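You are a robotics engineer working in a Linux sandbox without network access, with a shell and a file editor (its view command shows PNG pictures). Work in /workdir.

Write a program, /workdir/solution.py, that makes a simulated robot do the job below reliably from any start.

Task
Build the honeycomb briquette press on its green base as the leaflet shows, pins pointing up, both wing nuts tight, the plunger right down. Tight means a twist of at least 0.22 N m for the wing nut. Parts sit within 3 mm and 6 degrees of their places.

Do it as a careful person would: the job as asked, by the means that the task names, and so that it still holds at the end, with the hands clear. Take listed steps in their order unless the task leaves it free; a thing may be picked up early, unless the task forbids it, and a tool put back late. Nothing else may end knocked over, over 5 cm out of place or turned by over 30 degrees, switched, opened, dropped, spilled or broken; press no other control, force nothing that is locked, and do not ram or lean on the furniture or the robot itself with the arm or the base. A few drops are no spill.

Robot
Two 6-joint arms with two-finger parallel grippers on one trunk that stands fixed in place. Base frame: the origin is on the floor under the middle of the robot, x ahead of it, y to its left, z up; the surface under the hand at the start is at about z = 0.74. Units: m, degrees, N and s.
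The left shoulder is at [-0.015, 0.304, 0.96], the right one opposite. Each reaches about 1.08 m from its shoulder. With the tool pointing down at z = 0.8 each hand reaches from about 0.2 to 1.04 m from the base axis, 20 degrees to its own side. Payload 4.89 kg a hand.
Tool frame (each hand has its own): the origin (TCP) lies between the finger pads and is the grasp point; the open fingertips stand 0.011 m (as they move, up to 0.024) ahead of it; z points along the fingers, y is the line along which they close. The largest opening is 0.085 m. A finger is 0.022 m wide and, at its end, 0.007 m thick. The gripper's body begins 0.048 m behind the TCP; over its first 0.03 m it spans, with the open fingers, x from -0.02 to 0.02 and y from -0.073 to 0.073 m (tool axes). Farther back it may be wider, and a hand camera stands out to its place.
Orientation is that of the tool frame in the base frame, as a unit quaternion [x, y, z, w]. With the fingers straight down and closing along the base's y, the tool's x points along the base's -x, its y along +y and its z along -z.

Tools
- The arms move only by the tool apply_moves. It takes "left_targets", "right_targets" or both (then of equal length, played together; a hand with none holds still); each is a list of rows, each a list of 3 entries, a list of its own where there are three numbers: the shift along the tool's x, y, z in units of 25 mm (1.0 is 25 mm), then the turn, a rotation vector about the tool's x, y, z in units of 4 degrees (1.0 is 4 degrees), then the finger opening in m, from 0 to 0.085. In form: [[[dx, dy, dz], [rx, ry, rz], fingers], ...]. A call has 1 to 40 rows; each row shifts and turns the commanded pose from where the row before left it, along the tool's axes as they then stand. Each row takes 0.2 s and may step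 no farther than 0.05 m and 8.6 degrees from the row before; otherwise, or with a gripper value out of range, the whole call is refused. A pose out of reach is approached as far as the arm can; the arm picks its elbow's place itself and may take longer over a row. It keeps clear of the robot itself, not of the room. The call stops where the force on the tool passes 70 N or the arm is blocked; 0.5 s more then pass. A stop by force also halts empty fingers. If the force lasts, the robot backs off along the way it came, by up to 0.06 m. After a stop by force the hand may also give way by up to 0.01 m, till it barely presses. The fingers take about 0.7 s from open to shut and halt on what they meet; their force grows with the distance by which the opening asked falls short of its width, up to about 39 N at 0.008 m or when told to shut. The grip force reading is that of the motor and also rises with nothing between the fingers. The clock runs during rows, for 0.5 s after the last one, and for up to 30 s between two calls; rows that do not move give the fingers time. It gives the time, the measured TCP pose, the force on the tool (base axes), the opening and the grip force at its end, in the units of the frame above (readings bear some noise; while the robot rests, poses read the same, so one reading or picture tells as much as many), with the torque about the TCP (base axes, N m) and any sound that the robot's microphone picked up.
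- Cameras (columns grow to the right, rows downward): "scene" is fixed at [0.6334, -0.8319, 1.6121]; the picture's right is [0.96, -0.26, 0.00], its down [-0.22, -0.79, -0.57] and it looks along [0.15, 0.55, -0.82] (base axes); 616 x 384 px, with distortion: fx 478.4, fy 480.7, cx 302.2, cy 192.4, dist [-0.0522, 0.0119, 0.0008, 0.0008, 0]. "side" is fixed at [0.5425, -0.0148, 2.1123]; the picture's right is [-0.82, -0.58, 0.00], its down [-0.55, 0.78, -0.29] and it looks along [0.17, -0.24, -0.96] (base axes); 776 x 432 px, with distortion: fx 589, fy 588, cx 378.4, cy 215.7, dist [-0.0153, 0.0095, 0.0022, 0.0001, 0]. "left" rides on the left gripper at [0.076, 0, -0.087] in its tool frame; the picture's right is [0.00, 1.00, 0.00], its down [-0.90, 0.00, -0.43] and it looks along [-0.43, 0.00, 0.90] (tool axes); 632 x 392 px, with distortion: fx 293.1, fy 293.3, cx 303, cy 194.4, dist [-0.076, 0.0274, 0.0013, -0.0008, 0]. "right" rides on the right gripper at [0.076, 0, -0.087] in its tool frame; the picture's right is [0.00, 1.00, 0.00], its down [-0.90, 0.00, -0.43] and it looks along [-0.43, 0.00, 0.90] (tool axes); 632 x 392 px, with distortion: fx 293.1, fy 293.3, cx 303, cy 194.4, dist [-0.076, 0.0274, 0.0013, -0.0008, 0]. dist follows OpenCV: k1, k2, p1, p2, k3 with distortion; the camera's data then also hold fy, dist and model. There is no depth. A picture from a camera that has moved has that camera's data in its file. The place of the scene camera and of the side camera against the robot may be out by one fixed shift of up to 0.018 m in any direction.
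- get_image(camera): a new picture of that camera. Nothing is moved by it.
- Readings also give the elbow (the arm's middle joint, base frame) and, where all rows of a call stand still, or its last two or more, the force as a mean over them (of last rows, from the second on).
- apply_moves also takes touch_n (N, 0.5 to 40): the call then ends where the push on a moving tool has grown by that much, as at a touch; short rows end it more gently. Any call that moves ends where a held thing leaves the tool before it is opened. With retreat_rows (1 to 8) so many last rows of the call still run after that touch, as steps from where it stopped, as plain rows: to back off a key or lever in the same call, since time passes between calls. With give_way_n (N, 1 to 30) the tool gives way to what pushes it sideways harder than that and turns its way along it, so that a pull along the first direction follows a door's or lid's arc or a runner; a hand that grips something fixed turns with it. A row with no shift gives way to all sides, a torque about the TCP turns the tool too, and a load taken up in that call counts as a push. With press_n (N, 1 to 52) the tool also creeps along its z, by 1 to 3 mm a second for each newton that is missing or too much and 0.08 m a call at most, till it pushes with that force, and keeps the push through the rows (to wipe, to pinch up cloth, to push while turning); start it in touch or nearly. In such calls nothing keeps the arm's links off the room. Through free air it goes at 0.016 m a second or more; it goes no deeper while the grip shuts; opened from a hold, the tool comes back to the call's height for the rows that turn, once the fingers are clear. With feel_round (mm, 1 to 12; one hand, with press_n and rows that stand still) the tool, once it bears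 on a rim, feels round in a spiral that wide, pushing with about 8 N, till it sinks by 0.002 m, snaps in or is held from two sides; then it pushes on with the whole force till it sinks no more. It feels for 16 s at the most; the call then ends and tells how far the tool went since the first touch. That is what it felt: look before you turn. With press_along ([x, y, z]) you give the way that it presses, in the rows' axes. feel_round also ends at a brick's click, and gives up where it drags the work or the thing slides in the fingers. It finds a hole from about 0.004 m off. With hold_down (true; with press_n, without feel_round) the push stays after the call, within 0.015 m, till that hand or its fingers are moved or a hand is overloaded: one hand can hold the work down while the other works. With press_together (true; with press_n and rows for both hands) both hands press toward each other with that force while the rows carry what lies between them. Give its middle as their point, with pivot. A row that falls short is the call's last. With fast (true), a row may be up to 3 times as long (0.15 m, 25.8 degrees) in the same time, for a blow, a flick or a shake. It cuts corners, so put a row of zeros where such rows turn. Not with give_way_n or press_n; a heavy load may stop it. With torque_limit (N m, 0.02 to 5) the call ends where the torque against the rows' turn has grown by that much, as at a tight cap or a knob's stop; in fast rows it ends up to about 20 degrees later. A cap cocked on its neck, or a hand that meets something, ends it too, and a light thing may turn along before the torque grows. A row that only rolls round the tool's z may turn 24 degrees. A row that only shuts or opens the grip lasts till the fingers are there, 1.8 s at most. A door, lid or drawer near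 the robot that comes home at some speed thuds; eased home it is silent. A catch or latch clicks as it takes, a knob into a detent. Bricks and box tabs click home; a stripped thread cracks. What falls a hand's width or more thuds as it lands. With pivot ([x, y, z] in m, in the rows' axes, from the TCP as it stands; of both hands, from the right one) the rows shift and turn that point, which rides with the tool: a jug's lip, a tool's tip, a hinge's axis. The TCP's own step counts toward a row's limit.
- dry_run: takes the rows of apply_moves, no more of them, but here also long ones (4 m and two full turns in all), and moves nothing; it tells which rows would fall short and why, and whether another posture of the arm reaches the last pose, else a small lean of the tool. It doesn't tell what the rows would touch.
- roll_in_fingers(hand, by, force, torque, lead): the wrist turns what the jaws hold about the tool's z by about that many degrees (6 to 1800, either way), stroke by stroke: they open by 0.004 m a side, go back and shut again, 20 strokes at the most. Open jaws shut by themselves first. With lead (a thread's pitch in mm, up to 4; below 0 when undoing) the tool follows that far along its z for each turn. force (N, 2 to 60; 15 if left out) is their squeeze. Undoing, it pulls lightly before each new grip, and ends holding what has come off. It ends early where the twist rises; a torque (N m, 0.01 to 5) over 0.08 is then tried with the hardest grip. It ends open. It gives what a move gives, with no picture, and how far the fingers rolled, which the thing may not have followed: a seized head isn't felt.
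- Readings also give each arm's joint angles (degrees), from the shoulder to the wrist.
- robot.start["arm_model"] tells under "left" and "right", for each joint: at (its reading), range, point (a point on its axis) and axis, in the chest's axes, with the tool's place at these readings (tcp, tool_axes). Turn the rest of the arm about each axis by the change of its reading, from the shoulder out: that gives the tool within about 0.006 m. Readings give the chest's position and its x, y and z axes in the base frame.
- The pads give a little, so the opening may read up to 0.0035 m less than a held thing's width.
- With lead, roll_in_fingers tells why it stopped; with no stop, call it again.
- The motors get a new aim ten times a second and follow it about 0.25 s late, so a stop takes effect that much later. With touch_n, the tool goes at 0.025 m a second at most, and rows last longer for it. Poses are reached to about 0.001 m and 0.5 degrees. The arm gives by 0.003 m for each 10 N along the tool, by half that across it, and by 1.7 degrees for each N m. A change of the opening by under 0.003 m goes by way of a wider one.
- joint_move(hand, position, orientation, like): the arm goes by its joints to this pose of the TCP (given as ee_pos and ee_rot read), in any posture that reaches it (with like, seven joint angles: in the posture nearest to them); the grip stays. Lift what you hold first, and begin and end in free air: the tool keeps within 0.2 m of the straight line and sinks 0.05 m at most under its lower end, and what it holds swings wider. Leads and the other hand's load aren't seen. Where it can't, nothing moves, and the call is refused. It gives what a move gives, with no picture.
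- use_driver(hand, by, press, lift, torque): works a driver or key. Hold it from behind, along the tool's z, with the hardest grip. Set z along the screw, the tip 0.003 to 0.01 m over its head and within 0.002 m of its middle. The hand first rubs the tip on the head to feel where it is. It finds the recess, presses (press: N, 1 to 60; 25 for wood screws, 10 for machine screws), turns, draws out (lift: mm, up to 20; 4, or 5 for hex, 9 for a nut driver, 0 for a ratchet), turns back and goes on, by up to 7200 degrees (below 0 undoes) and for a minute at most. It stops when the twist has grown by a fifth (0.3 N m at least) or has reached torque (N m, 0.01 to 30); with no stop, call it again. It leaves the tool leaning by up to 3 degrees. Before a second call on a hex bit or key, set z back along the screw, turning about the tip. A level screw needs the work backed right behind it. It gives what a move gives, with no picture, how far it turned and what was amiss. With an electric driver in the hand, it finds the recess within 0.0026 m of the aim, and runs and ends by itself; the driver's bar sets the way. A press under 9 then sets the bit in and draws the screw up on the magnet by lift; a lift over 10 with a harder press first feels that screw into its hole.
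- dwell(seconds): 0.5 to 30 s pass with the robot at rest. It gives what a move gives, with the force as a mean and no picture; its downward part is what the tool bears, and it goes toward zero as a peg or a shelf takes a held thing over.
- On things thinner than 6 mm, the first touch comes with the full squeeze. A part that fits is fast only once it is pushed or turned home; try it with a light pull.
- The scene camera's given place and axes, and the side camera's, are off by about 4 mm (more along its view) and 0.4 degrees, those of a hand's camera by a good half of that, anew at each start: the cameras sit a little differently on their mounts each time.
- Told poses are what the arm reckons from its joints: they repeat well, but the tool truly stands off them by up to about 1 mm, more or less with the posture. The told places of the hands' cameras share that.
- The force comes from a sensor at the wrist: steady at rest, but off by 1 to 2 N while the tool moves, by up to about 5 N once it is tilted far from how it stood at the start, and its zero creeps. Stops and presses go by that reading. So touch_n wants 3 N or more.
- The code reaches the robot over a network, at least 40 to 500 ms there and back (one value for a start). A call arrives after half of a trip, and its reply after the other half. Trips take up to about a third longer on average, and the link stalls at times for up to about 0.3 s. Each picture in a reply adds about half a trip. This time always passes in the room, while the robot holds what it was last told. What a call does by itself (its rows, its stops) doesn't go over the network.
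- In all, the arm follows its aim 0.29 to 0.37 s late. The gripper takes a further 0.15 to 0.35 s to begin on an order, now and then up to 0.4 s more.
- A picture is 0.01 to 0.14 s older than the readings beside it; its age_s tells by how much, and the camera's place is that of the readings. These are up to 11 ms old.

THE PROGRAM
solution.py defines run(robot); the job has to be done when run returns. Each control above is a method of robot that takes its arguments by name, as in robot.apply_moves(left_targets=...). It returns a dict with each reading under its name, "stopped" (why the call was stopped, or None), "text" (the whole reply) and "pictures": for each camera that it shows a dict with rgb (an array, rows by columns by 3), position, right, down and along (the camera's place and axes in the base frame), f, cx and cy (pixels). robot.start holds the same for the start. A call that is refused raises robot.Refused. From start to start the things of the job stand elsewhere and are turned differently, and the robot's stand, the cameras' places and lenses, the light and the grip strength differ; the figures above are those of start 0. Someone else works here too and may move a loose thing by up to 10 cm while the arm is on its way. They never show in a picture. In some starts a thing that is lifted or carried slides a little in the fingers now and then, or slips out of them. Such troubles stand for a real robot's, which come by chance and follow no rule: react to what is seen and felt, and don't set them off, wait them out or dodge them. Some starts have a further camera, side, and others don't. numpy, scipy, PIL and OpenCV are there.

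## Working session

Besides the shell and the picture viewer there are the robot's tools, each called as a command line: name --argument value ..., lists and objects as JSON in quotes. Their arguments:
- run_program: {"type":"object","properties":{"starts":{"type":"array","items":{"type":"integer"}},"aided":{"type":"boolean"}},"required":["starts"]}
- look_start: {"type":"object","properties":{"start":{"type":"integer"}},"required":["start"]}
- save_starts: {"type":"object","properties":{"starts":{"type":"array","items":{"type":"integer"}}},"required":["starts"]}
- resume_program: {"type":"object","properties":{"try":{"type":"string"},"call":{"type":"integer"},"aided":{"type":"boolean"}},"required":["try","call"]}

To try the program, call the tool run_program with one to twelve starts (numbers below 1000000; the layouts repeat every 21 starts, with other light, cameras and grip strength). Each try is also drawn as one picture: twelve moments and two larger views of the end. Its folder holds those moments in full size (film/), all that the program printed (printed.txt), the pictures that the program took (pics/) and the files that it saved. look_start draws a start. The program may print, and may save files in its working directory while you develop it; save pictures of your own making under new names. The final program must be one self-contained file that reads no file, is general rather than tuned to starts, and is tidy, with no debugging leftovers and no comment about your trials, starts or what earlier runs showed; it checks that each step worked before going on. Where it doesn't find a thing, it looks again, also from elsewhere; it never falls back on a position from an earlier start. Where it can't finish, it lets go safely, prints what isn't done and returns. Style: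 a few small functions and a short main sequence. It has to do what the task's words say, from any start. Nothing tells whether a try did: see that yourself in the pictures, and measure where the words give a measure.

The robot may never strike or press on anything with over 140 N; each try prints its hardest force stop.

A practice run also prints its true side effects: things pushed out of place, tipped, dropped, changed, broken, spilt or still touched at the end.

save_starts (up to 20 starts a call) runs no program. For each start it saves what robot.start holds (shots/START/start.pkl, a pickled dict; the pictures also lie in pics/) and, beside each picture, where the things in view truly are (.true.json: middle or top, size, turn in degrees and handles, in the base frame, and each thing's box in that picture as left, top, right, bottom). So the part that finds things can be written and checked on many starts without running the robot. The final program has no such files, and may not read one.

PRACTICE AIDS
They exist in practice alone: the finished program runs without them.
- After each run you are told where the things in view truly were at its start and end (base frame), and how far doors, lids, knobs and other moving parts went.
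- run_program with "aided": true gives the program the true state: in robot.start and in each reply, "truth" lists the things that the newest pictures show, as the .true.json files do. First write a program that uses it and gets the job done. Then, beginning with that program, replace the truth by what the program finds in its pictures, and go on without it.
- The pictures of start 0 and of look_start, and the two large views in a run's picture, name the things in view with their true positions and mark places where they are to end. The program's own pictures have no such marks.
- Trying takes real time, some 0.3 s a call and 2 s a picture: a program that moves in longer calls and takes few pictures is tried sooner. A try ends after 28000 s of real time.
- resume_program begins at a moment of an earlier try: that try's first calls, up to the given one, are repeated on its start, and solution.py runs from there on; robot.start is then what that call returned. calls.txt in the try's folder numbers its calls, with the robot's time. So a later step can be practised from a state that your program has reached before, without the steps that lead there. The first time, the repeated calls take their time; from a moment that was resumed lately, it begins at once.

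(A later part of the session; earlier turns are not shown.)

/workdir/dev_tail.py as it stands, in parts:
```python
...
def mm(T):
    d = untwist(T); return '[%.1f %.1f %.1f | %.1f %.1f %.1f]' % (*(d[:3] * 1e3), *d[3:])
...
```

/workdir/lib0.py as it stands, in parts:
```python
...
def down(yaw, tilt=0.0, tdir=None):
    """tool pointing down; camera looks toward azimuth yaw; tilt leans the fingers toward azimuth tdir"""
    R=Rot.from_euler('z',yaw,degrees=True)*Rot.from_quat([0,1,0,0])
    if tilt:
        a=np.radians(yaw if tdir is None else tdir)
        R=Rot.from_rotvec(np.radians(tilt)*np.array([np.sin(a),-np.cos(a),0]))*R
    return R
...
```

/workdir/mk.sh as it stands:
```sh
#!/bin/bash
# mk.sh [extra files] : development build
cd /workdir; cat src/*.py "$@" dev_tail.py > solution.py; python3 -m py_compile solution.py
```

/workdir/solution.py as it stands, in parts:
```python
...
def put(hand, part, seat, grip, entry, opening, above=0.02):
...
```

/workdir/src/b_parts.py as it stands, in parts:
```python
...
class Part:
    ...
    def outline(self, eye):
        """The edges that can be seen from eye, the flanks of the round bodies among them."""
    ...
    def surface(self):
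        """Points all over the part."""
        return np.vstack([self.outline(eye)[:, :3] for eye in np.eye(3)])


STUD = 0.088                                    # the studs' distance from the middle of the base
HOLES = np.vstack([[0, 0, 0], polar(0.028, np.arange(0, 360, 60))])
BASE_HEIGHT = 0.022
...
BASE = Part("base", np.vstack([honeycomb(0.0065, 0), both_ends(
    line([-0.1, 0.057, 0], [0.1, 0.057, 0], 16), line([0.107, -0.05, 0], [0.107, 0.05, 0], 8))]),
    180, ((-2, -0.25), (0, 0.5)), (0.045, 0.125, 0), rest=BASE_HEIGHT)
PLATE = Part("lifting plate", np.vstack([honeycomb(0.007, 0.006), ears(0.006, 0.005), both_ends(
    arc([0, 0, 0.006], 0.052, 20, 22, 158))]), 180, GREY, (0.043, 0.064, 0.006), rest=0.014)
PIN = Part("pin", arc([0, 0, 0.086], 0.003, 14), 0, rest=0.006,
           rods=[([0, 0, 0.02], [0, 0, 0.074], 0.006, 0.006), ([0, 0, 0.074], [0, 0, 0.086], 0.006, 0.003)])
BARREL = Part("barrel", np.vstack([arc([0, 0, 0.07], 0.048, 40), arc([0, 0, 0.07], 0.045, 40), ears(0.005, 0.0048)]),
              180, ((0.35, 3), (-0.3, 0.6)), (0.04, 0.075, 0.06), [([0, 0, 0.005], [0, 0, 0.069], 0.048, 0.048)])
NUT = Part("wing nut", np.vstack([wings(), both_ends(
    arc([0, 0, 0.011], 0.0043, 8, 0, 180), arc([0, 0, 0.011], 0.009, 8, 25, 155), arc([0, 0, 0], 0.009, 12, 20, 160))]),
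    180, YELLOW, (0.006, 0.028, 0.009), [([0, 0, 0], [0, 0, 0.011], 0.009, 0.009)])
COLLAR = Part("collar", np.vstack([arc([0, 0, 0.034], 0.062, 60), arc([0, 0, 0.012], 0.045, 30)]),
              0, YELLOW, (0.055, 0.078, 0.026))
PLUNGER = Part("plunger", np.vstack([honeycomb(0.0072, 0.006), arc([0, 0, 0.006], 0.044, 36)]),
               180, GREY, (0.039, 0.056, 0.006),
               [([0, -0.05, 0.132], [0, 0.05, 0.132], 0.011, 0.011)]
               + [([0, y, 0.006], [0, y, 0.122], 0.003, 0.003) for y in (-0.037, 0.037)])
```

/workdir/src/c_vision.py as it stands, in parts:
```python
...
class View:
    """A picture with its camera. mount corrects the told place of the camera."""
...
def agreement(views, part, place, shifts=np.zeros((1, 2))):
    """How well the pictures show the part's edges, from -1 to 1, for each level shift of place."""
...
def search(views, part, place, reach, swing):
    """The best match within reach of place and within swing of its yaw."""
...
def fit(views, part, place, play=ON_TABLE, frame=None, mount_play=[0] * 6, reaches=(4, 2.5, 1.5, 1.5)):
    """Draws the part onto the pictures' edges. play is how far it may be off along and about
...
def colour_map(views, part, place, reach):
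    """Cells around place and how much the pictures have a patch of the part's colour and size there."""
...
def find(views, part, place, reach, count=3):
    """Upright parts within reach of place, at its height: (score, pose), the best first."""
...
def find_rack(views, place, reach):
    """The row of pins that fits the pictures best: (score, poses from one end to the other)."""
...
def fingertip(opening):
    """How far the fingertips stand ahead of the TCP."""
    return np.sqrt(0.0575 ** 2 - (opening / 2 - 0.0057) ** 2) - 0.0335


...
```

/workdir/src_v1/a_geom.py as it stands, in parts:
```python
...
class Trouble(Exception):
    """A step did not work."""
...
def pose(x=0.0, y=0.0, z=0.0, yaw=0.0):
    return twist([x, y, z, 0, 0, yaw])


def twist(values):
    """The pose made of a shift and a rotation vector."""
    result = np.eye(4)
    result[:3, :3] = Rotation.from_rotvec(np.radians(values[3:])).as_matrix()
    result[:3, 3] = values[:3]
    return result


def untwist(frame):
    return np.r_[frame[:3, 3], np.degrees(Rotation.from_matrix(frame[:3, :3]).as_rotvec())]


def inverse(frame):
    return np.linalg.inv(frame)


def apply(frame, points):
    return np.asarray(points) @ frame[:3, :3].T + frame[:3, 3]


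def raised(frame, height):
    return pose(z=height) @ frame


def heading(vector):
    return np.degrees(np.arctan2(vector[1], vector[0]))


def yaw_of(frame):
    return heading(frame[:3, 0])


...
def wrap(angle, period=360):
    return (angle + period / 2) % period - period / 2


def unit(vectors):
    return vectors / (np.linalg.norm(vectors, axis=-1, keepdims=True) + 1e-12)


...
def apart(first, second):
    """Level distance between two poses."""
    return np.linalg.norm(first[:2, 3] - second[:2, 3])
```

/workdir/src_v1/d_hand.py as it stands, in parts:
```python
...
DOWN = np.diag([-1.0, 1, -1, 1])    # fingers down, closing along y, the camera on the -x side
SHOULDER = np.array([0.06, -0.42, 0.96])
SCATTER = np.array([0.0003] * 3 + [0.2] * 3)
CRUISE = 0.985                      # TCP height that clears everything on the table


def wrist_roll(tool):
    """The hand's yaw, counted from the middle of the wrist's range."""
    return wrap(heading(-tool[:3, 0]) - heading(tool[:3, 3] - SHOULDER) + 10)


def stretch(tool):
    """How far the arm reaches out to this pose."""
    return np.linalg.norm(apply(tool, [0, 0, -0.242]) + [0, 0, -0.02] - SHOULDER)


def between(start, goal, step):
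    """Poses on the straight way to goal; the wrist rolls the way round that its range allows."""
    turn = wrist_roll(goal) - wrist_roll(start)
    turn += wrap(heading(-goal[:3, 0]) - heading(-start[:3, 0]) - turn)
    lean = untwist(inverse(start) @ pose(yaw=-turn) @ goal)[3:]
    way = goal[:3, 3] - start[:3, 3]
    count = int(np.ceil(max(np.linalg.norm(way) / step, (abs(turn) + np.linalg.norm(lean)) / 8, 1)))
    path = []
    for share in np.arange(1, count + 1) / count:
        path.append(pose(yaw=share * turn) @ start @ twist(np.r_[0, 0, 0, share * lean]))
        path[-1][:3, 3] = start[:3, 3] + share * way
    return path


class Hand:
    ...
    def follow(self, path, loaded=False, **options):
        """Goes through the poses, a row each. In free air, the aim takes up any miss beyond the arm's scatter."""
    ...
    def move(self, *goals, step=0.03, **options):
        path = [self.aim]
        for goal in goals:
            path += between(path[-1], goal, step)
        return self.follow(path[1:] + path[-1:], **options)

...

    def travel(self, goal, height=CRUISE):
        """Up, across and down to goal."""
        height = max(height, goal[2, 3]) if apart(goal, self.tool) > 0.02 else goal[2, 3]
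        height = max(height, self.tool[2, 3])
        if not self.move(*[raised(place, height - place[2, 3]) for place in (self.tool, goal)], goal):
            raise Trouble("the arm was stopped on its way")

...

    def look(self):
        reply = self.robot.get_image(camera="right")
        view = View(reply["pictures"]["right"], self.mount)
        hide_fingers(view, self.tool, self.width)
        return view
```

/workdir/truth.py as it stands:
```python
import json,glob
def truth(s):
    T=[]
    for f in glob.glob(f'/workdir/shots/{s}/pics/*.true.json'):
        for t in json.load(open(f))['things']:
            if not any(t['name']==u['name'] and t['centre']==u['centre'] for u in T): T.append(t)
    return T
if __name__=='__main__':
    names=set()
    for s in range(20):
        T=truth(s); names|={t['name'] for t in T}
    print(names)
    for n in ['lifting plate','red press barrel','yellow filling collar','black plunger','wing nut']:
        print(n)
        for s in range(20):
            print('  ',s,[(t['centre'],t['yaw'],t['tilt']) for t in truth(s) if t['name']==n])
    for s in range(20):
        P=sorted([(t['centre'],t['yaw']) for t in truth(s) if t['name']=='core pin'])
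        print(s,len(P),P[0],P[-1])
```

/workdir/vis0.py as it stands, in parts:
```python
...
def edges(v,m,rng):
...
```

```bash
cd /workdir; python3 - <<'E'
s=open('src/d_hand.py').read()
s=s.replace('''CRUISE = 0.985                      # TCP height that clears everything on the table
''','''REACH = 0.925
CLEAR = 0.895                       # height that clears everything on the table
''')
s=s.replace('''def between(''','''def room(tool, opening, points):
    """The gap between the hand and the nearest of these points."""
    tip, half = fingertip(opening), opening / 2
    left, right, wide, back, front = np.transpose([
        (-0.011, 0.011, half + 0.007, tip - 0.007, tip),
        (-0.012, 0.012, half + 0.013, tip - 0.042, tip - 0.007),
        (-0.02, 0.02, half + 0.036, tip - 0.06, tip - 0.042),
        (-0.02, 0.02, half / 4 + 0.063, -0.085, tip - 0.06),
        (-0.045, 0.1, 0.045, -0.2, -0.085)])
    x, y, z = apply(inverse(tool), points).T[..., None]
    return np.max([left - x, x - right, abs(y) - wide, back - z, z - front], axis=0).min()


def between(''')
a=s.index('    def travel('); b=s.index('    def look(')
s=s[:a]+'''    def travel(self, goal, hang=0.035):
        """Up, across and down to goal, with room for what hangs that far below the TCP."""
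        height = max(CLEAR + hang, goal[2, 3]) if apart(goal, self.tool) > 0.02 else goal[2, 3]
        ends = [raised(place, max(height - place[2, 3], 0)) for place in (self.tool, goal)]
        if not self.move(*ends, goal) or apart(goal, self.tool) > 0.005:
            raise Trouble("the hand did not get to its goal")

    def settle(self, goal):
        """Ends right on goal. The last steps are downward ones, as tiny corrections alone are not followed."""
        if not all(self.move(raised(goal, height)) for height in (0.008, 0.004, 0)):
            raise Trouble("the hand was stopped")

    def fingers(self, opening):
        self.opening = opening
        self.follow([self.aim] * 2, loaded=True)

'''+s[b:]
open('src/d_hand.py','w').write(s)
E
cat > src/e_job.py <<'E'

# ---------------------------------------------------------------- the table

@dataclass(eq=False)
class Thing:
    """A part, where it stands (None if that is not known) and its pose in the tool's frame while it is held."""
    part: Part
    place: np.ndarray = None
    grip: np.ndarray = None


def survey(hand, place, turn=0):
    """Eight pictures from above place, all the way round."""
    hand.opening = 0.085
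    views = []
    for yaw, ahead, height in ([(y, 0.04, 0.25) for y in (-45, -135)] + [(y, 0, 0.16) for y in (-135, -45, 45, 135)]
                               + [(y, 0.04, 0.25) for y in (135, 45)]):
        hand.travel(pose(*place[:3, 3], yaw + turn) @ pose(ahead, 0, height) @ DOWN, hang=0.02)
        views.append(hand.look())
    return views


def find_base(hand):
    """The base's pose and the survey that shows it. The base also serves to true up the camera's mount."""
    views = [View(picture) for picture in hand.robot.start["pictures"].values()]
    level = pose(0.6, -0.2, 0.74 + BASE_HEIGHT)
    cells, scores = colour_map(views, BASE, level, 0.7)
    place = pose(*cells.reshape(-1, 2)[scores.argmax()], level[2, 3])
    for turn in (0, 20):
        views = survey(hand, place, turn)
        for score, base in find(views, BASE, place, 0.1 + turn / 100, 1):
            if score > 0.5:
                return true_up(hand, views, pose(*base[:3, 3], wrap(yaw_of(base), 180))), views
    raise Trouble("the base was not found")


def true_up(hand, views, base):
    """Feels for the base's height, and fits the base and the camera's mount together."""
    options = dict(mount_play=[0.003] * 3 + [0.4] * 3, reaches=(6, 4, 2.5, 1.5, 1.5))
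    base = fit(views, BASE, base, **options)
    spot = base @ pose(0.055, 0, fingertip(0)) @ DOWN
    hand.opening = 0
    hand.move(raised(spot, 0.06), raised(spot, 0.008))
    if hand.move(raised(spot, -0.01), step=0.001, touch_n=4):
        raise Trouble("the base was not felt")
    base = fit(views, BASE, raised(base, hand.tool[2, 3] - spot[2, 3]), **options)
    hand.mount = views[0].mount
    log('base', untwist(base), untwist(hand.mount))
    return base


class Bench:
    """The base and the parts around it."""

    def __init__(self, hand):
        self.hand = hand
        self.base, views = find_base(hand)
        self.table = raised(self.base, -BASE_HEIGHT)
        self.things = [Thing(part) for part in [PLATE, BARREL, COLLAR, PLUNGER, NUT, NUT] + [PIN] * len(HOLES)]
        self.plate, self.barrel, self.collar, self.plunger = self.things[:4]
        self.nuts, self.pins = self.things[4:6], self.things[6:]
        score, slots = find_rack(views, raised(self.table, PIN.rest), 0.33)
        log('rack', score)
        for pin, slot in zip(self.pins, slots if score > 0.25 else []):
            pin.place = fit(views, PIN, slot)
        for thing in self.things[:6]:
            self.spot(thing, views)

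    def spot(self, thing, views):
        """Finds the thing in a survey, apart from others of its kind."""
        part = thing.part
        taken = [other.place for other in self.things if other.part is part and other.place is not None]
        found = [result for rest in {part.rest, 0} for result in find(views, part, raised(self.table, rest), 0.36, 8)
                 if all(apart(result[1], place) > 0.015 for place in taken)]
        score, place = max(found, key=lambda result: result[0], default=(0, None))
        log('spot', part.name, score, None if place is None else untwist(place))
        thing.place = place if score > (0.47 if part.colour else 0.3) else None

    def locate(self, thing):
        """Looks for a thing whose place is not known, from other sides if need be."""
        for turn in (0, 20, -20):
            if thing.place is None:
                self.spot(thing, survey(self.hand, self.base, turn))
        if thing.place is None:
            raise Trouble("it was not found")

    def points(self, but):
        """Points all over the base and the other things."""
        return np.vstack([apply(self.base, BASE.surface())] + [
            apply(thing.place, thing.part.surface()) for thing in self.things
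            if thing is not but and thing.place is not None])

    def easiest(self, thing, places, grasp, opening):
        """The place at which the hand has room and reach for this grasp, with its camera toward the press."""
        points = self.points(thing)

        def ease(place):
            tool = place @ grasp
            margins = (room(tool, opening, points), REACH - stretch(raised(tool, CLEAR + 0.04 - tool[2, 3])),
                       (160 - abs(wrist_roll(tool))) / 1000, 0.015)
            return min(margins) - 0.02 * apart(tool @ pose(0.08), self.base)
        best = max(places, key=ease)
        log('easiest', thing.part.name, untwist(best), 'room %.4f stretch %.3f roll %.0f' % (room(best @ grasp, opening, points), stretch(raised(best @ grasp, CLEAR + 0.04 - (best @ grasp)[2, 3])), wrist_roll(best @ grasp)))
        return best


# ---------------------------------------------------------------- gripping and placing

@dataclass
class Way:
    """How a part is held and set down."""
    tips: np.ndarray            # where the fingertips go on the part
    width: float                # of the part between them
    opening: float              # on the way to it
    release: float              # on letting go
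    entry: float                # height over its seat from which it may meet something
    slack: float                # a touch this near to its seat means that it is in
    above: float = 0.02         # how far over the entry it is measured in the hand
    turns: tuple = (0, 180)     # about the part's axis, for other grasps of the same kind
    play: tuple = (0.002, 0.001, 0.001, 1, 3, 1)

    @property
    def grasp(self):
        return self.tips @ pose(z=fingertip(self.width)) @ DOWN

    def around(self, place):
        return [place @ pose(yaw=turn) for turn in self.turns]


NUT_PLAY = (0.002, 0.0003, 0.0003, 0, 1, 0)
BY_EAR = Way(pose(0.066, 0, 0.001), 0.032, 0.046, 0.042, entry=0.026, slack=0.003)
BY_SHANK = Way(pose(z=0.061), 0.012, 0.026, 0.016, entry=0.02, slack=0.008, above=0.07, turns=(0,))
BY_WALL = Way(pose(0, 0.0462, 0.05), 0.004, 0.02, 0.008, entry=0.066, slack=0.002)
BY_WINGS = Way(pose(z=0.0165), 0.0045, 0.014, 0.009, entry=0.016, slack=0.0115, play=NUT_PLAY)
BY_ONE_WING = Way(pose(0.019, 0, 0.014), 0.004, 0.009, 0.012, entry=0.004, slack=0.003, play=NUT_PLAY)
BY_RIM = Way(twist([0, 0.0515, 0.018, -28, 0, 0]), 0.005, 0.02, 0.012, entry=0.014, slack=0.004,
             turns=range(0, 360, 15))
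BY_HANDLE = Way(pose(z=0.117, yaw=90), 0.022, 0.04, 0.036, entry=0.092, slack=0.003)


def take(bench, thing, way):
    """Looks at the thing from just above it, goes down by touch and grips it."""
    hand, part = bench.hand, thing.part
    bench.locate(thing)
    place, thing.place = bench.easiest(thing, way.around(thing.place), way.grasp, way.opening), None
    hand.opening = way.opening
    hand.travel(raised(place @ way.grasp @ pose(z=-0.03), 0.012))
    hand.settle(place @ way.grasp @ pose(z=-0.03))
    views = [hand.look()]
    log('before', untwist(place)); old = place
    place = fit(views, part, search(views, part, place, 0.003, 3))
    log('relook', part.name, agreement(views, part, place), mm(inverse(old) @ place))
    if agreement(views, part, place)[0] < 0.25:
        raise Trouble("it is no longer there")
    if not hand.move(place @ way.grasp, step=0.004, touch_n=8):
        raise Trouble("the fingers met something")
    hand.fingers(0)
    if abs(hand.width - way.width) > 0.0025:
        raise Trouble("the fingers did not close on it properly")
    thing.place, thing.grip = place, inverse(hand.tool) @ place


def measure_grip(hand, thing, way):
    """Sees how the thing sits in the fingers now."""
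    views = [hand.look()]
    place = fit(views, thing.part, hand.tool @ thing.grip, way.play, hand.tool)
    log('in hand', thing.part.name, agreement(views, thing.part, place), mm(inverse(hand.tool) @ place @ inverse(thing.grip)), 'w', hand.width, 'F', hand.force, hand.torque)
    thing.grip = inverse(hand.tool) @ place


def lower(hand, goal, way):
    """Lowers what is held by touch, feeling round where it bears on a rim; tells whether it went in."""
    hand.settle(raised(goal, way.entry + 0.004))
    for _ in range(3):
        left = hand.aim[2, 3] - goal[2, 3] + 0.006
        hand.move(raised(hand.aim, -left), step=max(left / 35, 0.001), touch_n=6)
        log('lowered', mm(inverse(goal) @ hand.tool), 'dz %.1f' % (1e3 * (hand.tool[2, 3] - goal[2, 3])), hand.force)
        if hand.tool[2, 3] - goal[2, 3] < way.slack:
            return True
        hand.follow([hand.aim] * 3, press_n=8, feel_round=3, press_along=list(-hand.tool[2, :3]))
        log('felt', mm(inverse(goal) @ hand.tool), 'dz %.1f' % (1e3 * (hand.tool[2, 3] - goal[2, 3])), hand.force)
        hand.rise(0.004)
    return False


def set_down(bench, thing, way, seats):
    """Carries the held thing to the easiest of the seats and lowers it there."""
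    hand = bench.hand
    seat = bench.easiest(thing, seats, inverse(thing.grip), way.release)
    if not hand.rise(0.03, step=0.008):
        raise Trouble("it did not come up")
    for _ in range(3):
        hand.travel(raised(seat, way.entry + way.above) @ inverse(thing.grip), max(inverse(thing.grip)[2, 3], 0.035))
        measure_grip(hand, thing, way)
        if lower(hand, seat @ inverse(thing.grip), way):
            thing.place, thing.grip = seat, None
            return
    raise Trouble("it does not go in")


def let_go(hand, way):
    hand.fingers(way.release)
    hand.move(hand.aim @ pose(z=-0.05), step=0.01)


def check(hand, thing):
    """Sees that the thing stands where it was put."""
    views = [hand.look()]
    place = fit(views, thing.part, thing.place, [0.003] * 3 + [2] * 3)
    log('placed', thing.part.name, agreement(views, thing.part, place), mm(inverse(thing.place) @ place))


def back_off(bench, thing, way):
    """Puts back what is still held, and lifts the hand clear."""
    hand = bench.hand
    if thing.grip is not None and hand.width > 0.002:
        set_down(bench, thing, way, [thing.place])
    elif thing.grip is not None:
        log('LOST', thing.part.name, untwist(hand.tool))
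        thing.place = thing.grip = None
    let_go(hand, way)


def install(bench, thing, way, seats, finish=None):
    """Brings the thing to one of the seats, starting over where that goes wrong."""
    for _ in range(4):
        try:
            take(bench, thing, way)
            set_down(bench, thing, way, seats)
            break
        except Trouble as trouble:
            log('TROUBLE', thing.part.name, trouble)
            print(f"{thing.part.name}: {trouble}")
            back_off(bench, thing, way)
    else:
        raise Trouble(f"the {thing.part.name} could not be set in place")
    if finish:
        finish(bench, thing)
    let_go(bench.hand, way)
    check(bench.hand, thing)


# ---------------------------------------------------------------- the wing nuts

PITCH = 0.00125
TIGHT = 0.45                    # N m, as read while turning
NUT_SEAT = 0.011                # on the barrel's ear, over the base


def half_turn(hand, axis):
    """Turns the nut on by half a turn; tells whether it came tight on the way."""
    idle = hand.torque[2]
    helix = [axis @ pose(z=PITCH * angle / 360, yaw=angle) for angle in range(15, 181, 15)]
    if hand.follow(helix, loaded=True, torque_limit=0.25) and hand.torque[2] - idle < 0.2:
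        return False
    for _ in range(12):
        hand.follow([hand.aim @ pose(yaw=turn) for turn in (1.5, 3)], loaded=True)
        if hand.torque[2] - idle > TIGHT:
            return True
    raise Trouble("the nut neither runs freely nor comes tight")


def regrip(hand, axis):
    """Opens, rises over the wings, turns back and grips the nut again."""
    hand.opening = BY_WINGS.release
    up = raised(axis, 0.013)
    back = [up @ pose(yaw=angle) for angle in [180, *range(180, -1, -20), 0]]
    hand.follow([hand.aim] * 4 + back + [raised(axis, 0.006), axis])
    hand.fingers(0)
    if abs(hand.width - BY_WINGS.width) > 0.002 or hand.tool[2, 3] - axis[2, 3] > 0.003:
        raise Trouble("the fingers missed the wings")


def screw_down(bench, nut):
    """Screws the held nut down its stud till it is tight. The fingertips stay above the stud."""
    hand = bench.hand
    seated = (nut.place @ BY_WINGS.grasp)[2, 3]
    axis = pose(*hand.aim[:3, 3], heading(-hand.aim[:3, 0])) @ DOWN
    for _ in range(24):
        start = hand.tool
        if half_turn(hand, axis):
            log('tight', _, 'dz %.1f' % (1e3 * (hand.tool[2, 3] - seated)))
            nut.place = pose(*nut.place[:3, 3], heading(-hand.tool[:3, 0]))
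            return
        axis[:2, 3] = (start[:2, 3] + hand.tool[:2, 3]) / 2
        axis[2, 3] = max(axis[2, 3] - PITCH / 2, seated + 0.0008)
        regrip(hand, axis)
    raise Trouble("the nut does not come tight")


def stud_seat(bench, side):
    """A nut's seat, turned so that the wrist has half a turn ahead of it."""
    spot = apply(bench.base, [side * STUD, 0, NUT_SEAT])
    return pose(*spot, heading(spot - SHOULDER) + 40)


# ---------------------------------------------------------------- the job

def clear_nuts(bench):
    """Moves nuts away from the base where the barrel would later keep the hand from them."""
    for nut in bench.nuts:
        bench.locate(nut)
        points = bench.points(nut)
        cramped = room(nut.place @ BY_WINGS.grasp, BY_WINGS.opening, apply(bench.base, BASE.surface())) < 0.003
        if cramped or apart(nut.place, bench.base) < 0.115:
            bearing = heading(nut.place[:3, 3] - bench.base[:3, 3])
            spots = [pose(*bench.table[:3, 3], bearing + swing) @ pose(0.135) for swing in range(-45, 46, 15)]
            gaps = [np.linalg.norm(points[:, :2] - spot[:2, 3], axis=1).min() for spot in spots]
            install(bench, nut, BY_ONE_WING, [spot for spot, gap in zip(spots, gaps) if gap >= min(max(gaps), 0.04)])


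def clear_plunger(bench, spot):
    """Moves the plunger to spot if the hand would meet it at the nuts."""
    bench.locate(bench.plunger)
    points = apply(bench.plunger.place, PLUNGER.surface())
    places = [stud_seat(bench, side) @ pose(yaw=yaw) for side in (-1, 1) for yaw in range(0, 360, 20)]
    gaps = [room(place @ BY_WINGS.grasp, BY_WINGS.opening, points) for place in places]
    gaps += [max(room(place @ BY_WINGS.grasp, BY_WINGS.opening, points) for place in BY_WINGS.around(nut.place))
             for nut in bench.nuts if nut.place is not None]
    log('plunger gap', min(gaps))
    if min(gaps) < 0.008:
        bearing = heading(spot[:3, 3] - bench.base[:3, 3])
        install(bench, bench.plunger, BY_HANDLE, BY_HANDLE.around(pose(*spot[:3, 3], bearing)))


def run(robot):
    hand = Hand(robot)
    bench = Bench(hand)
    base = bench.base
    clear_nuts(bench)
    install(bench, bench.plate, BY_EAR, BY_EAR.around(base))
    for pin, hole, yaw in zip(bench.pins, HOLES, (30, 30, -90, -30, 30, -90, 30)):
        install(bench, pin, BY_SHANK, [base @ pose(*hole[:2], -0.014, yaw)])
    bench.locate(bench.barrel)
    vacated = bench.barrel.place
    install(bench, bench.barrel, BY_WALL, BY_WALL.around(raised(base, 0.006)))
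    clear_plunger(bench, vacated)
    for nut, side in zip(bench.nuts, (1, -1)):
        install(bench, nut, BY_WINGS, [stud_seat(bench, side)], screw_down)
    install(bench, bench.collar, BY_RIM, BY_RIM.around(raised(base, 0.064)))
    install(bench, bench.plunger, BY_HANDLE, BY_HANDLE.around(raised(base, 0.006)))
    hand.rise(0.1)
E
./mk.sh; cat > t4.py <<'E'
# plan-only test on the true layouts
import pickle,glob
for f in sorted(glob.glob('/workdir/src/*.py')): exec(compile(open(f).read(),f,'exec'))
np.set_printoptions(precision=3,suppress=True,linewidth=170)
def log(*a):
    if a[0]=='easiest' and a[1]!='pin' or a[0]!='easiest': print('  ',*a)
from truth import truth
B={0:1,1:2,2:1,3:1,4:1,5:2,6:1,7:1,8:0,9:1,10:1,11:0,12:1,13:2,14:2,15:1,16:2,17:2,18:2,19:1}
BASES=[(0.778,-0.410),(0.813,-0.375),(0.849,-0.339)]
class H:
    def rise(s,*a): pass
def Hand(r): return H()
def init(self,hand):
    T=truth(S); self.hand=hand
    pl=[t for t in T if t['name']=='lifting plate'][0]['centre']; 
    self.base=pose(*BASES[B[S]],0.762,45); self.table=raised(self.base,-0.022)
    g=lambda n:[pose(*t['centre'][:2],t['foot_top_z'][0],t['yaw']) for t in T if t['name']==n]
    self.things=[Thing(p,q) for p,n in ((PLATE,'lifting plate'),(BARREL,'red press barrel'),(COLLAR,'yellow filling collar'),(PLUNGER,'black plunger'),(NUT,'wing nut'),(PIN,'core pin')) for q in g(n)]
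    self.plate,self.barrel,self.collar,self.plunger=self.things[:4]
    self.nuts=[t for t in self.things if t.part is NUT]; self.pins=[t for t in self.things if t.part is PIN]
    for p in self.pins: p.place=pose(*p.place[:3,3],yaw_of(p.place)%180)
Bench.__init__=init
def install(bench,thing,way,seats,finish=None):
    out=[]
    for places,op in ((way.around(thing.place),way.opening),(seats,way.release)):
        p=bench.easiest(thing,places,way.grasp,op); t=p@way.grasp
        out.append((room(t,op,bench.points(thing))*1e3,stretch(raised(t,CLEAR+.04-t[2,3])),wrist_roll(t),p))
    thing.place=p
    bad=min(o[0] for o in out)<5 or max(o[1] for o in out)>0.91 or max(abs(o[2]) for o in out)>150
    if (bad or way is BY_ONE_WING) and thing.part is not PIN or thing.part is PIN and out[0][0]<3: print('  ',thing.part.name,'1w'*(way is BY_ONE_WING),*['room %.0f st %.3f roll %.0f'%o[:3]+str(apply(inverse(bench.base),o[3][:3,3])[:2]) for o in out])
log=lambda *a: print('  ',*a) if a[0]=='plunger gap' and a[1]<0.012 else None
for S in range(20): print(S); run(None)
E
python3 t4.py
```

```text
0
   wing nut 1w room 22 st 0.807 roll -51[-0.056 -0.083] room 24 st 0.879 roll -34[-0.009 -0.135]
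   barrel  room 61 st 0.573 roll -31[-0.228  0.118] room 2 st 0.810 roll -126[ 0. -0.]
   plunger gap -0.000957865814612862
1
   wing nut 1w room 22 st 0.863 roll -50[-0.02  -0.079] room 39 st 0.892 roll -46[-0.033 -0.131]
   wing nut 1w room -1 st 0.899 roll -138[ 0.075 -0.066] room 32 st 0.948 roll -17[ 0.043 -0.128]
   lifting plate  room 48 st 0.914 roll 122[0.211 0.098] room 20 st 0.769 roll -128[0. 0.]
   barrel  room 47 st 0.629 roll -37[-0.206  0.11 ] room 2 st 0.846 roll -128[0. 0.]
   wing nut  room 27 st 0.931 roll -18[ 0.043 -0.128] room 16 st 0.753 roll 50[-0.088  0.   ]
2
   wing nut 1w room 16 st 0.865 roll 58[ 0.016 -0.093] room 32 st 0.846 roll -49[-0.047 -0.126]
   barrel  room 35 st 0.615 roll -39[-0.204  0.087] room 2 st 0.810 roll -126[ 0. -0.]
3
   wing nut 1w room 12 st 0.835 roll -115[ 0.013 -0.086] room 22 st 0.918 roll -11[ 0.054 -0.124]
   barrel  room 35 st 0.640 roll -43[-0.212  0.049] room 2 st 0.810 roll -126[ 0. -0.]
4
   barrel  room 47 st 0.610 roll -35[-0.221  0.077] room 2 st 0.810 roll -126[ 0. -0.]
   plunger gap 0.011985559031287701
5
   wing nut 1w room 4 st 0.904 roll 17[ 0.035 -0.069] room 9 st 0.914 roll -36[-0.008 -0.135]
   lifting plate  room 39 st 0.911 roll 123[0.197 0.076] room 20 st 0.769 roll -128[0. 0.]
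   barrel  room 28 st 0.664 roll -40[-0.195  0.074] room 2 st 0.846 roll -128[0. 0.]
   plunger gap 0.002696028401869041
6
   barrel  room 44 st 0.600 roll -30[-0.222  0.085] room 2 st 0.810 roll -126[ 0. -0.]
7
   wing nut 1w room 0 st 0.824 roll -110[ 0.009 -0.071] room 32 st 0.872 roll -37[-0.018 -0.134]
   barrel  room 42 st 0.600 roll -32[-0.203  0.104] room 2 st 0.810 roll -126[ 0. -0.]
   plunger gap 0.008938223303298153
8
   wing nut 1w room 17 st 0.771 roll -85[-0.055 -0.089] room 2 st 0.791 roll -56[-0.071 -0.115]
   barrel  room 35 st 0.581 roll -28[-0.196  0.091] room 2 st 0.776 roll -123[0. 0.]
   plunger gap 0.007407507976475842
9
   wing nut 1w room 5 st 0.807 roll -91[-0.025 -0.071] room 34 st 0.879 roll -34[-0.01  -0.135]
   barrel  room 28 st 0.639 roll -31[-0.18   0.068] room 2 st 0.810 roll -126[ 0. -0.]
   plunger gap 0.009662488968381927
10
   wing nut 1w room 19 st 0.876 roll 62[ 0.026 -0.1  ] room 27 st 0.908 roll -18[ 0.034 -0.131]
   barrel  room 35 st 0.615 roll -35[-0.206  0.083] room 2 st 0.810 roll -126[ 0. -0.]
11
   wing nut 1w room 4 st 0.849 roll 21[ 0.057 -0.069] room 24 st 0.846 roll -33[-0.014 -0.134]
   barrel  room 46 st 0.562 roll -22[-0.216  0.095] room 2 st 0.776 roll -123[0. 0.]
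12
   wing nut 1w room 10 st 0.748 roll -20[-0.122 -0.049] room 25 st 0.839 roll -51[-0.053 -0.124]
   barrel  room 58 st 0.591 roll -32[-0.234  0.09 ] room 2 st 0.810 roll -126[ 0. -0.]
13
   wing nut 1w room 22 st 0.919 roll -14[ 0.016 -0.113] room 34 st 0.837 roll -67[-0.082 -0.108]
   barrel  room 76 st 0.598 roll -41[-0.27   0.099] room 2 st 0.846 roll -128[0. 0.]
   wing nut  room 31 st 0.933 roll -76[-0.021 -0.19 ] room 16 st 0.885 roll 50[0.088 0.   ]
   collar  room 22 st 0.911 roll 31[ 0.139 -0.086] room 7 st 0.847 roll -0[0. 0.]
14
   wing nut 1w room 15 st 0.863 roll 3[-0.033 -0.078] room 32 st 0.872 roll -54[-0.053 -0.124]
   barrel  room 74 st 0.617 roll -40[-0.271  0.071] room 2 st 0.846 roll -128[0. 0.]
   plunger gap 0.00980627250724006
15
   wing nut 1w room 7 st 0.894 roll 44[ 0.065 -0.081] room 22 st 0.918 roll -10[ 0.055 -0.123]
   barrel  room 57 st 0.577 roll -38[-0.229  0.117] room 2 st 0.810 roll -126[ 0. -0.]
16
   wing nut 1w room 3 st 0.891 roll -91[ 0.045 -0.069] room 28 st 0.896 roll -44[-0.028 -0.132]
   barrel  room 39 st 0.643 roll -24[-0.214  0.071] room 2 st 0.846 roll -128[0. 0.]
   wing nut  room 5 st 0.914 roll 44[ 0.029 -0.117] room 16 st 0.753 roll 50[-0.088  0.   ]
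17
   barrel  room 70 st 0.586 roll -25[-0.265  0.107] room 2 st 0.846 roll -128[0. 0.]
   plunger gap 0.008841827804764765
   wing nut  room 3 st 0.789 roll 14[-0.131 -0.09 ] room 16 st 0.753 roll 50[-0.088  0.   ]
18
   wing nut 1w room 22 st 0.863 roll -89[-0.021 -0.098] room 32 st 0.861 roll -58[-0.062 -0.12 ]
   barrel  room 70 st 0.628 roll -36[-0.261  0.062] room 2 st 0.846 roll -128[0. 0.]
   plunger gap 0.005686926658332994
19
   wing nut 1w room 22 st 0.848 roll 29[-0.02  -0.095] room 16 st 0.794 roll -69[-0.09  -0.101]
   barrel  room 55 st 0.585 roll -36[-0.219  0.113] room 2 st 0.810 roll -126[ 0. -0.]
   wing nut  room 24 st 0.930 roll 14[ 0.066 -0.155] room 16 st 0.719 roll 50[-0.088  0.   ]
```

```bash
cd /workdir; python3 - <<'E'
s=open('src/b_parts.py').read()
s=s.replace('''        return np.vstack([self.outline(eye)[:, :3] for eye in np.eye(3)])
''','''        edges = np.vstack([self.outline(eye) for eye in np.eye(3)])
        return np.vstack([edges[:, :3] + along * edges[:, 3:] for along in (-0.004, 0, 0.004)])
''')
open('src/b_parts.py','w').write(s)
s=open('src/d_hand.py').read()
s=s.replace('''def stretch(tool):
    """How far the arm reaches out to this pose."""
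    return np.linalg.norm(apply(tool, [0, 0, -0.242]) + [0, 0, -0.02] - SHOULDER)
''','''def outreach(tool):
    """The way from the shoulder to the wrist."""
    return apply(tool, [0, 0, -0.242]) - [0, 0, 0.02] - SHOULDER


def spare_reach(tool):
    return REACH - np.linalg.norm(outreach(tool))


def within_reach(tool):
    return pose(*unit(outreach(tool)) * min(spare_reach(tool), 0)) @ tool
''').replace('REACH = 0.925','REACH = 0.922')
s=s.replace("        return self.follow(path[1:] + path[-1:], **options)","        return self.follow([within_reach(place) for place in path[1:] + path[-1:]], **options)")
open('src/d_hand.py','w').write(s)
s=open('src/e_job.py').read()
s=s.replace('''            margins = (room(tool, opening, points), REACH - stretch(raised(tool, CLEAR + 0.04 - tool[2, 3])),
                       (160 - abs(wrist_roll(tool))) / 1000, 0.015)
            return min(margins) - 0.02 * apart(tool @ pose(0.08), self.base)''','''            roll = abs(wrist_roll(tool))
            margin = min(room(tool, opening, points), spare_reach(tool) / 3, (160 - roll) / 1000, 0.015)
            return margin - 0.02 * apart(tool @ pose(0.08), self.base) - 5e-6 * roll''')
s=s.replace("stretch(raised(best @ grasp, CLEAR + 0.04 - (best @ grasp)[2, 3]))","spare_reach(best @ grasp)").replace("stretch %.3f","spare %.3f")
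s=s.replace('''BY_ONE_WING = Way(pose(0.019, 0, 0.014), 0.004, 0.009, 0.012, entry=0.004, slack=0.003, play=NUT_PLAY)
''','''BY_ONE_WING = Way(pose(0.021, 0, 0.016), 0.004, 0.009, 0.012, entry=0.004, slack=0.003, play=NUT_PLAY)
BY_WING_TIPS = Way(pose(0, -0.007, 0.0155, -90), 0.037, 0.045, 0.045, entry=0.004, slack=0.003)
''')
s=s.replace('''    def around(self, place):
        return [place @ pose(yaw=turn) for turn in self.turns]
''','''    def around(self, place):
        return [place @ pose(yaw=turn) for turn in self.turns]

    def room_at(self, place, points):
        """The gap that the best of its grasps leaves to these points."""
        return max(room(turned @ self.grasp, self.opening, points) for turned in self.around(place))
''')
a=s.index('def clear_nuts'); b=s.index('def run(')
s=s[:a]+'''def clear_nut(bench, nut):
    """Moves a nut outward if the base, or later the barrel, would keep the hand from it."""
    bench.locate(nut)
    points = bench.points(nut)
    if apart(nut.place, bench.base) < 0.115 or BY_WINGS.room_at(nut.place, apply(bench.base, BASE.surface())) < 0.003:
        bearing = heading(nut.place[:3, 3] - bench.base[:3, 3])
        spots = [pose(*bench.table[:3, 3], bearing + swing) @ pose(radius)
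                 for swing in range(-45, 46, 15) for radius in (0.125, 0.155)]
        gaps = [np.linalg.norm(points[:, :2] - spot[:2, 3], axis=1).min() for spot in spots]
        way = max((BY_ONE_WING, BY_WING_TIPS), key=lambda way: min(way.room_at(nut.place, points), 0.003))
        install(bench, nut, way, [spot for spot, gap in zip(spots, gaps) if gap >= min(max(gaps), 0.04)])


def clear_plunger(bench, spot):
    """Moves the plunger to spot if the hand would meet it at the nuts."""
    bench.locate(bench.plunger)
    points = apply(bench.plunger.place, PLUNGER.surface())
    places = [stud_seat(bench, side) @ pose(yaw=yaw) for side in (-1, 1) for yaw in range(0, 180, 20)]
    gap = min([room(place @ BY_WINGS.grasp, BY_WINGS.opening, points) for place in places]
              + [BY_WINGS.room_at(nut.place, points) for nut in bench.nuts])
    log('plunger gap', gap)
    if gap < 0.008:
        bearing = heading(spot[:3, 3] - bench.base[:3, 3])
        install(bench, bench.plunger, BY_HANDLE, BY_HANDLE.around(pose(*spot[:3, 3], bearing)))


'''.replace('range(0, 180, 20)','range(0, 360, 20)')+s[b:]
s=s.replace("    clear_nuts(bench)\n","    for nut in bench.nuts:\n        clear_nut(bench, nut)\n")
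open('src/e_job.py','w').write(s)
s=open('t4.py').read()
s=s.replace("B={0:1,1:2,2:1,3:1,4:1,5:2,6:1,7:1,8:0,9:1,10:1,11:0,12:1,13:2,14:2,15:1,16:2,17:2,18:2,19:1}","B={0:1,1:2,2:1,3:1,4:1,5:2,6:1,7:1,8:0,9:1,10:1,11:0,12:1,13:1,14:1,15:1,16:2,17:1,18:1,19:1}")
s=s.replace("stretch(raised(t,CLEAR+.04-t[2,3]))","spare_reach(t)").replace("max(o[1] for o in out)>0.91","min(o[1] for o in out)<0.03").replace("way is BY_ONE_WING) and thing.part is not PIN","way is BY_ONE_WING or way is BY_WING_TIPS or way is BY_HANDLE and seats[0][2,3]<.75) and thing.part is not PIN and way is not BY_WALL").replace("'1w'*(way is BY_ONE_WING)","'1w'*(way is BY_ONE_WING)+'tips'*(way is BY_WING_TIPS)")
open('t4.py','w').write(s)
E
./mk.sh; python3 t4.py
```

```text
0
   wing nut 1w room 22 st 0.137 roll -51[-0.056 -0.083] room 37 st 0.046 roll -22[ 0.024 -0.123]
   plunger gap -0.0039049117820181
   plunger  room 66 st 0.200 roll -44[-0.163 -0.083] room 109 st 0.393 roll -59[-0.228  0.118]
   plunger  room 104 st 0.393 roll -59[-0.228  0.118] room 1 st 0.149 roll -38[ 0. -0.]
1
   wing nut 1w room 22 st 0.079 roll -50[-0.02  -0.079] room 35 st 0.056 roll -46[-0.03  -0.121]
   wing nut tips room 2 st 0.024 roll -48[ 0.075 -0.066] room 22 st 0.023 roll -108[ 0.04  -0.119]
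   lifting plate  room 48 st 0.029 roll 122[0.211 0.098] room 19 st 0.075 roll 46[0. 0.]
   wing nut  room 25 st 0.020 roll -18[ 0.04  -0.119] room 16 st 0.191 roll 50[-0.088  0.   ]
   collar  room 27 st 0.029 roll 59[ 0.209 -0.106] room 7 st 0.086 roll -0[0. 0.]
   plunger  room 92 st 0.156 roll -98[-0.182 -0.115] room 1 st 0.111 roll -41[0. 0.]
2
   wing nut 1w room 18 st 0.105 roll -120[ 0.016 -0.093] room 32 st 0.103 roll -49[-0.044 -0.117]
   plunger  room 102 st 0.232 roll -112[-0.226 -0.083] room 1 st 0.149 roll -38[ 0. -0.]
3
   wing nut 1w room 12 st 0.110 roll -115[ 0.013 -0.086] room 18 st 0.050 roll -24[ 0.018 -0.124]
   plunger  room 106 st 0.151 roll -42[-0.18  -0.152] room 1 st 0.149 roll -38[ 0. -0.]
4
   plunger gap 0.008315329832802115
   plunger  room 48 st 0.170 roll -27[-0.148 -0.109] room 1 st 0.149 roll -38[ 0. -0.]
5
   wing nut 1w room 2 st 0.036 roll 17[ 0.035 -0.069] room 13 st 0.034 roll -36[-0.007 -0.125]
   plunger gap -0.0012820591795642683
   plunger  room 64 st 0.130 roll -127[-0.148 -0.122] room 86 st 0.306 roll -55[-0.195  0.074]
   plunger  room 73 st 0.306 roll -55[-0.195  0.074] room 1 st 0.111 roll -41[0. 0.]
6
   plunger  room 102 st 0.160 roll 15[-0.194 -0.15 ] room 1 st 0.149 roll -38[ 0. -0.]
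7
   wing nut tips room 2 st 0.105 roll -21[ 0.009 -0.071] room 19 st 0.055 roll -102[ 0.048 -0.116]
   plunger gap 0.005179452820192151
   plunger  room 93 st 0.196 roll -84[-0.195 -0.107] room 96 st 0.367 roll -59[-0.203  0.104]
   plunger  room 97 st 0.367 roll -59[-0.203  0.104] room 1 st 0.149 roll -38[ 0. -0.]
8
   wing nut 1w room 14 st 0.175 roll -85[-0.055 -0.089] room 17 st 0.076 roll -17[ 0.029 -0.122]
   plunger  room 68 st 0.229 roll -129[-0.192 -0.095] room 1 st 0.184 roll -36[0. 0.]
9
   wing nut 1w room 4 st 0.139 roll -91[-0.025 -0.071] room 21 st 0.046 roll -22[ 0.024 -0.123]
   plunger gap 0.006975959652736091
   plunger  room 81 st 0.155 roll -41[-0.134 -0.118] room 80 st 0.326 roll -52[-0.18   0.068]
   plunger  room 62 st 0.326 roll -52[-0.18   0.068] room 1 st 0.149 roll -38[ 0. -0.]
10
   wing nut 1w room 19 st 0.066 roll 62[ 0.026 -0.1  ] room 25 st 0.041 roll -18[ 0.032 -0.121]
   plunger  room 82 st 0.190 roll 0[-0.187 -0.111] room 1 st 0.149 roll -38[ 0. -0.]
11
   wing nut 1w room 2 st 0.093 roll 21[ 0.057 -0.069] room 20 st 0.104 roll -34[-0.013 -0.124]
   plunger  room 57 st 0.192 roll -117[-0.148 -0.115] room 1 st 0.184 roll -36[0. 0.]
12
   wing nut 1w room 6 st 0.198 roll -20[-0.122 -0.049] room 28 st 0.109 roll -52[-0.049 -0.115]
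   plunger  room 106 st 0.163 roll -88[-0.208 -0.154] room 1 st 0.149 roll -38[ 0. -0.]
13
   wing nut  room 48 st 0.009 roll -76[ 0.03 -0.19] room 14 st 0.096 roll 50[ 0.088 -0.   ]
   plunger  room 106 st 0.164 roll 19[-0.203 -0.151] room 1 st 0.149 roll -38[ 0. -0.]
14
   wing nut 1w room 13 st 0.079 roll 3[ 0.018 -0.078] room 32 st 0.067 roll -33[-0.005 -0.125]
   plunger gap 0.009052124209059625
   plunger  room 67 st 0.170 roll -22[-0.179 -0.129] room 1 st 0.149 roll -38[ 0. -0.]
15
   wing nut 1w room 7 st 0.047 roll 44[ 0.065 -0.081] room 24 st 0.032 roll -11[ 0.051 -0.114]
   plunger  room 52 st 0.205 roll 20[-0.164 -0.076] room 1 st 0.149 roll -38[ 0. -0.]
16
   wing nut 1w room 3 st 0.053 roll -91[ 0.045 -0.069] room 42 st 0.033 roll -43[-0.032 -0.152]
   wing nut  room 5 st 0.029 roll 44[ 0.029 -0.117] room 16 st 0.191 roll 50[-0.088  0.   ]
   plunger  room 106 st 0.152 roll -87[-0.199 -0.132] room 1 st 0.111 roll -41[0. 0.]
17
   wing nut 1w room 22 st 0.095 roll 53[-0.016 -0.097] room 34 st 0.054 roll -26[ 0.012 -0.124]
   plunger gap 0.008841827804764765
   wing nut  room -1 st 0.157 roll 14[-0.08 -0.09] room 16 st 0.227 roll 50[-0.088  0.   ]
   plunger  room 97 st 0.191 roll -61[-0.191 -0.112] room 1 st 0.149 roll -38[ 0. -0.]
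18
   wing nut 1w room 23 st 0.081 roll -88[ 0.03  -0.098] room 36 st 0.060 roll -29[ 0.004 -0.125]
   wing nut 1w room 11 st 0.147 roll 3[-0.076 -0.074] room 25 st 0.076 roll -44[-0.043 -0.149]
   plunger  room 84 st 0.154 roll -33[-0.162 -0.138] room 1 st 0.149 roll -38[ 0. -0.]
19
   wing nut 1w room 20 st 0.094 roll 29[-0.02  -0.095] room 21 st 0.058 roll -28[ 0.007 -0.125]
   wing nut  room 24 st 0.012 roll 14[ 0.066 -0.155] room 16 st 0.227 roll 50[-0.088  0.   ]
   plunger  room 97 st 0.197 roll 4[-0.204 -0.112] room 1 st 0.149 roll -38[ 0. -0.]
```

```bash
cd /workdir; python3 - <<'E'
import glob
for f in sorted(glob.glob('/workdir/src/*.py')): exec(compile(open(f).read(),f,'exec'))
for p in (BASE,PLATE,PIN,BARREL,NUT,COLLAR,PLUNGER): s=p.surface(); print(p.name,len(s),s.min(0).round(3),s.max(0).round(3))
print(BY_HANDLE.grasp.round(3))
E
```

```text
base 1188 [-0.107 -0.057  0.   ] [0.107 0.057 0.   ]
lifting plate 1764 [-0.103 -0.052  0.006] [0.103 0.052 0.006]
pin 267 [-0.006 -0.006  0.019] [0.006 0.006 0.091]
barrel 1362 [-0.103 -0.048  0.004] [0.103 0.048 0.117]
wing nut 906 [-0.021 -0.01  -0.002] [0.021 0.01  0.026]
collar 810 [-0.062 -0.062  0.012] [0.062 0.062 0.034]
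plunger 1794 [-0.044 -0.051  0.005] [0.044 0.051 0.143]
[[-0.    -1.     0.     0.   ]
 [-1.     0.     0.     0.   ]
 [ 0.     0.    -1.     0.141]
 [ 0.     0.     0.     1.   ]]
```

```bash
cd /workdir; python3 - <<'E'
s=open('src/b_parts.py').read()
s=s.replace("for eye in np.eye(3)])","for eye in np.eye(3) + 0.2])")
open('src/b_parts.py','w').write(s)
s=open('src/e_job.py').read()
s=s.replace('''    points = bench.points(nut)
    if apart(nut.place, bench.base) < 0.115 or BY_WINGS.room_at(nut.place, apply(bench.base, BASE.surface())) < 0.003:
''','''    press = apply(bench.base, np.vstack([BASE.surface(), BARREL.surface() + [0, 0, 0.006]]))
    if apart(nut.place, bench.base) < 0.115 or BY_WINGS.room_at(nut.place, press) < 0.006:
        points = bench.points(nut)
''')
open('src/e_job.py','w').write(s)
E
./mk.sh; python3 t4.py | grep -v "plunger  room" | tail -32
```

```text
   plunger gap 0.005250632738323435
8
   wing nut 1w room 14 st 0.175 roll -85[-0.055 -0.089] room 17 st 0.076 roll -17[ 0.029 -0.122]
9
   wing nut 1w room 4 st 0.139 roll -91[-0.025 -0.071] room 21 st 0.046 roll -22[ 0.024 -0.123]
   plunger gap 0.006697721941709894
10
   wing nut 1w room 19 st 0.066 roll 62[ 0.026 -0.1  ] room 25 st 0.041 roll -18[ 0.032 -0.121]
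11
   wing nut 1w room 2 st 0.093 roll 21[ 0.057 -0.069] room 20 st 0.104 roll -34[-0.013 -0.124]
12
   wing nut 1w room 6 st 0.198 roll -20[-0.122 -0.049] room 26 st 0.109 roll -52[-0.049 -0.115]
13
   wing nut  room 48 st 0.009 roll -76[ 0.03 -0.19] room 16 st 0.096 roll 50[ 0.088 -0.   ]
14
   wing nut 1w room 13 st 0.079 roll 3[ 0.018 -0.078] room 32 st 0.067 roll -33[-0.005 -0.125]
   plunger gap 0.009198291430806665
15
   wing nut 1w room 7 st 0.047 roll 44[ 0.065 -0.081] room 24 st 0.032 roll -11[ 0.051 -0.114]
16
   wing nut 1w room 3 st 0.053 roll -91[ 0.045 -0.069] room 42 st 0.033 roll -43[-0.032 -0.152]
   wing nut 1w room 15 st 0.046 roll -135[ 0.029 -0.117] room 9 st 0.094 roll -62[-0.064 -0.107]
17
   wing nut 1w room 22 st 0.095 roll 53[-0.016 -0.097] room 34 st 0.054 roll -26[ 0.012 -0.124]
   plunger gap 0.009048392696317673
   wing nut  room -1 st 0.157 roll 14[-0.08 -0.09] room 16 st 0.227 roll 50[-0.088  0.   ]
18
   wing nut 1w room 23 st 0.081 roll -88[ 0.03  -0.098] room 36 st 0.060 roll -29[ 0.004 -0.125]
   wing nut 1w room 11 st 0.147 roll 3[-0.076 -0.074] room 25 st 0.076 roll -44[-0.043 -0.149]
19
   wing nut 1w room 20 st 0.094 roll 29[-0.02  -0.095] room 21 st 0.058 roll -28[ 0.007 -0.125]
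   wing nut  room 24 st 0.012 roll 14[ 0.066 -0.155] room 16 st 0.227 roll 50[-0.088  0.   ]
```

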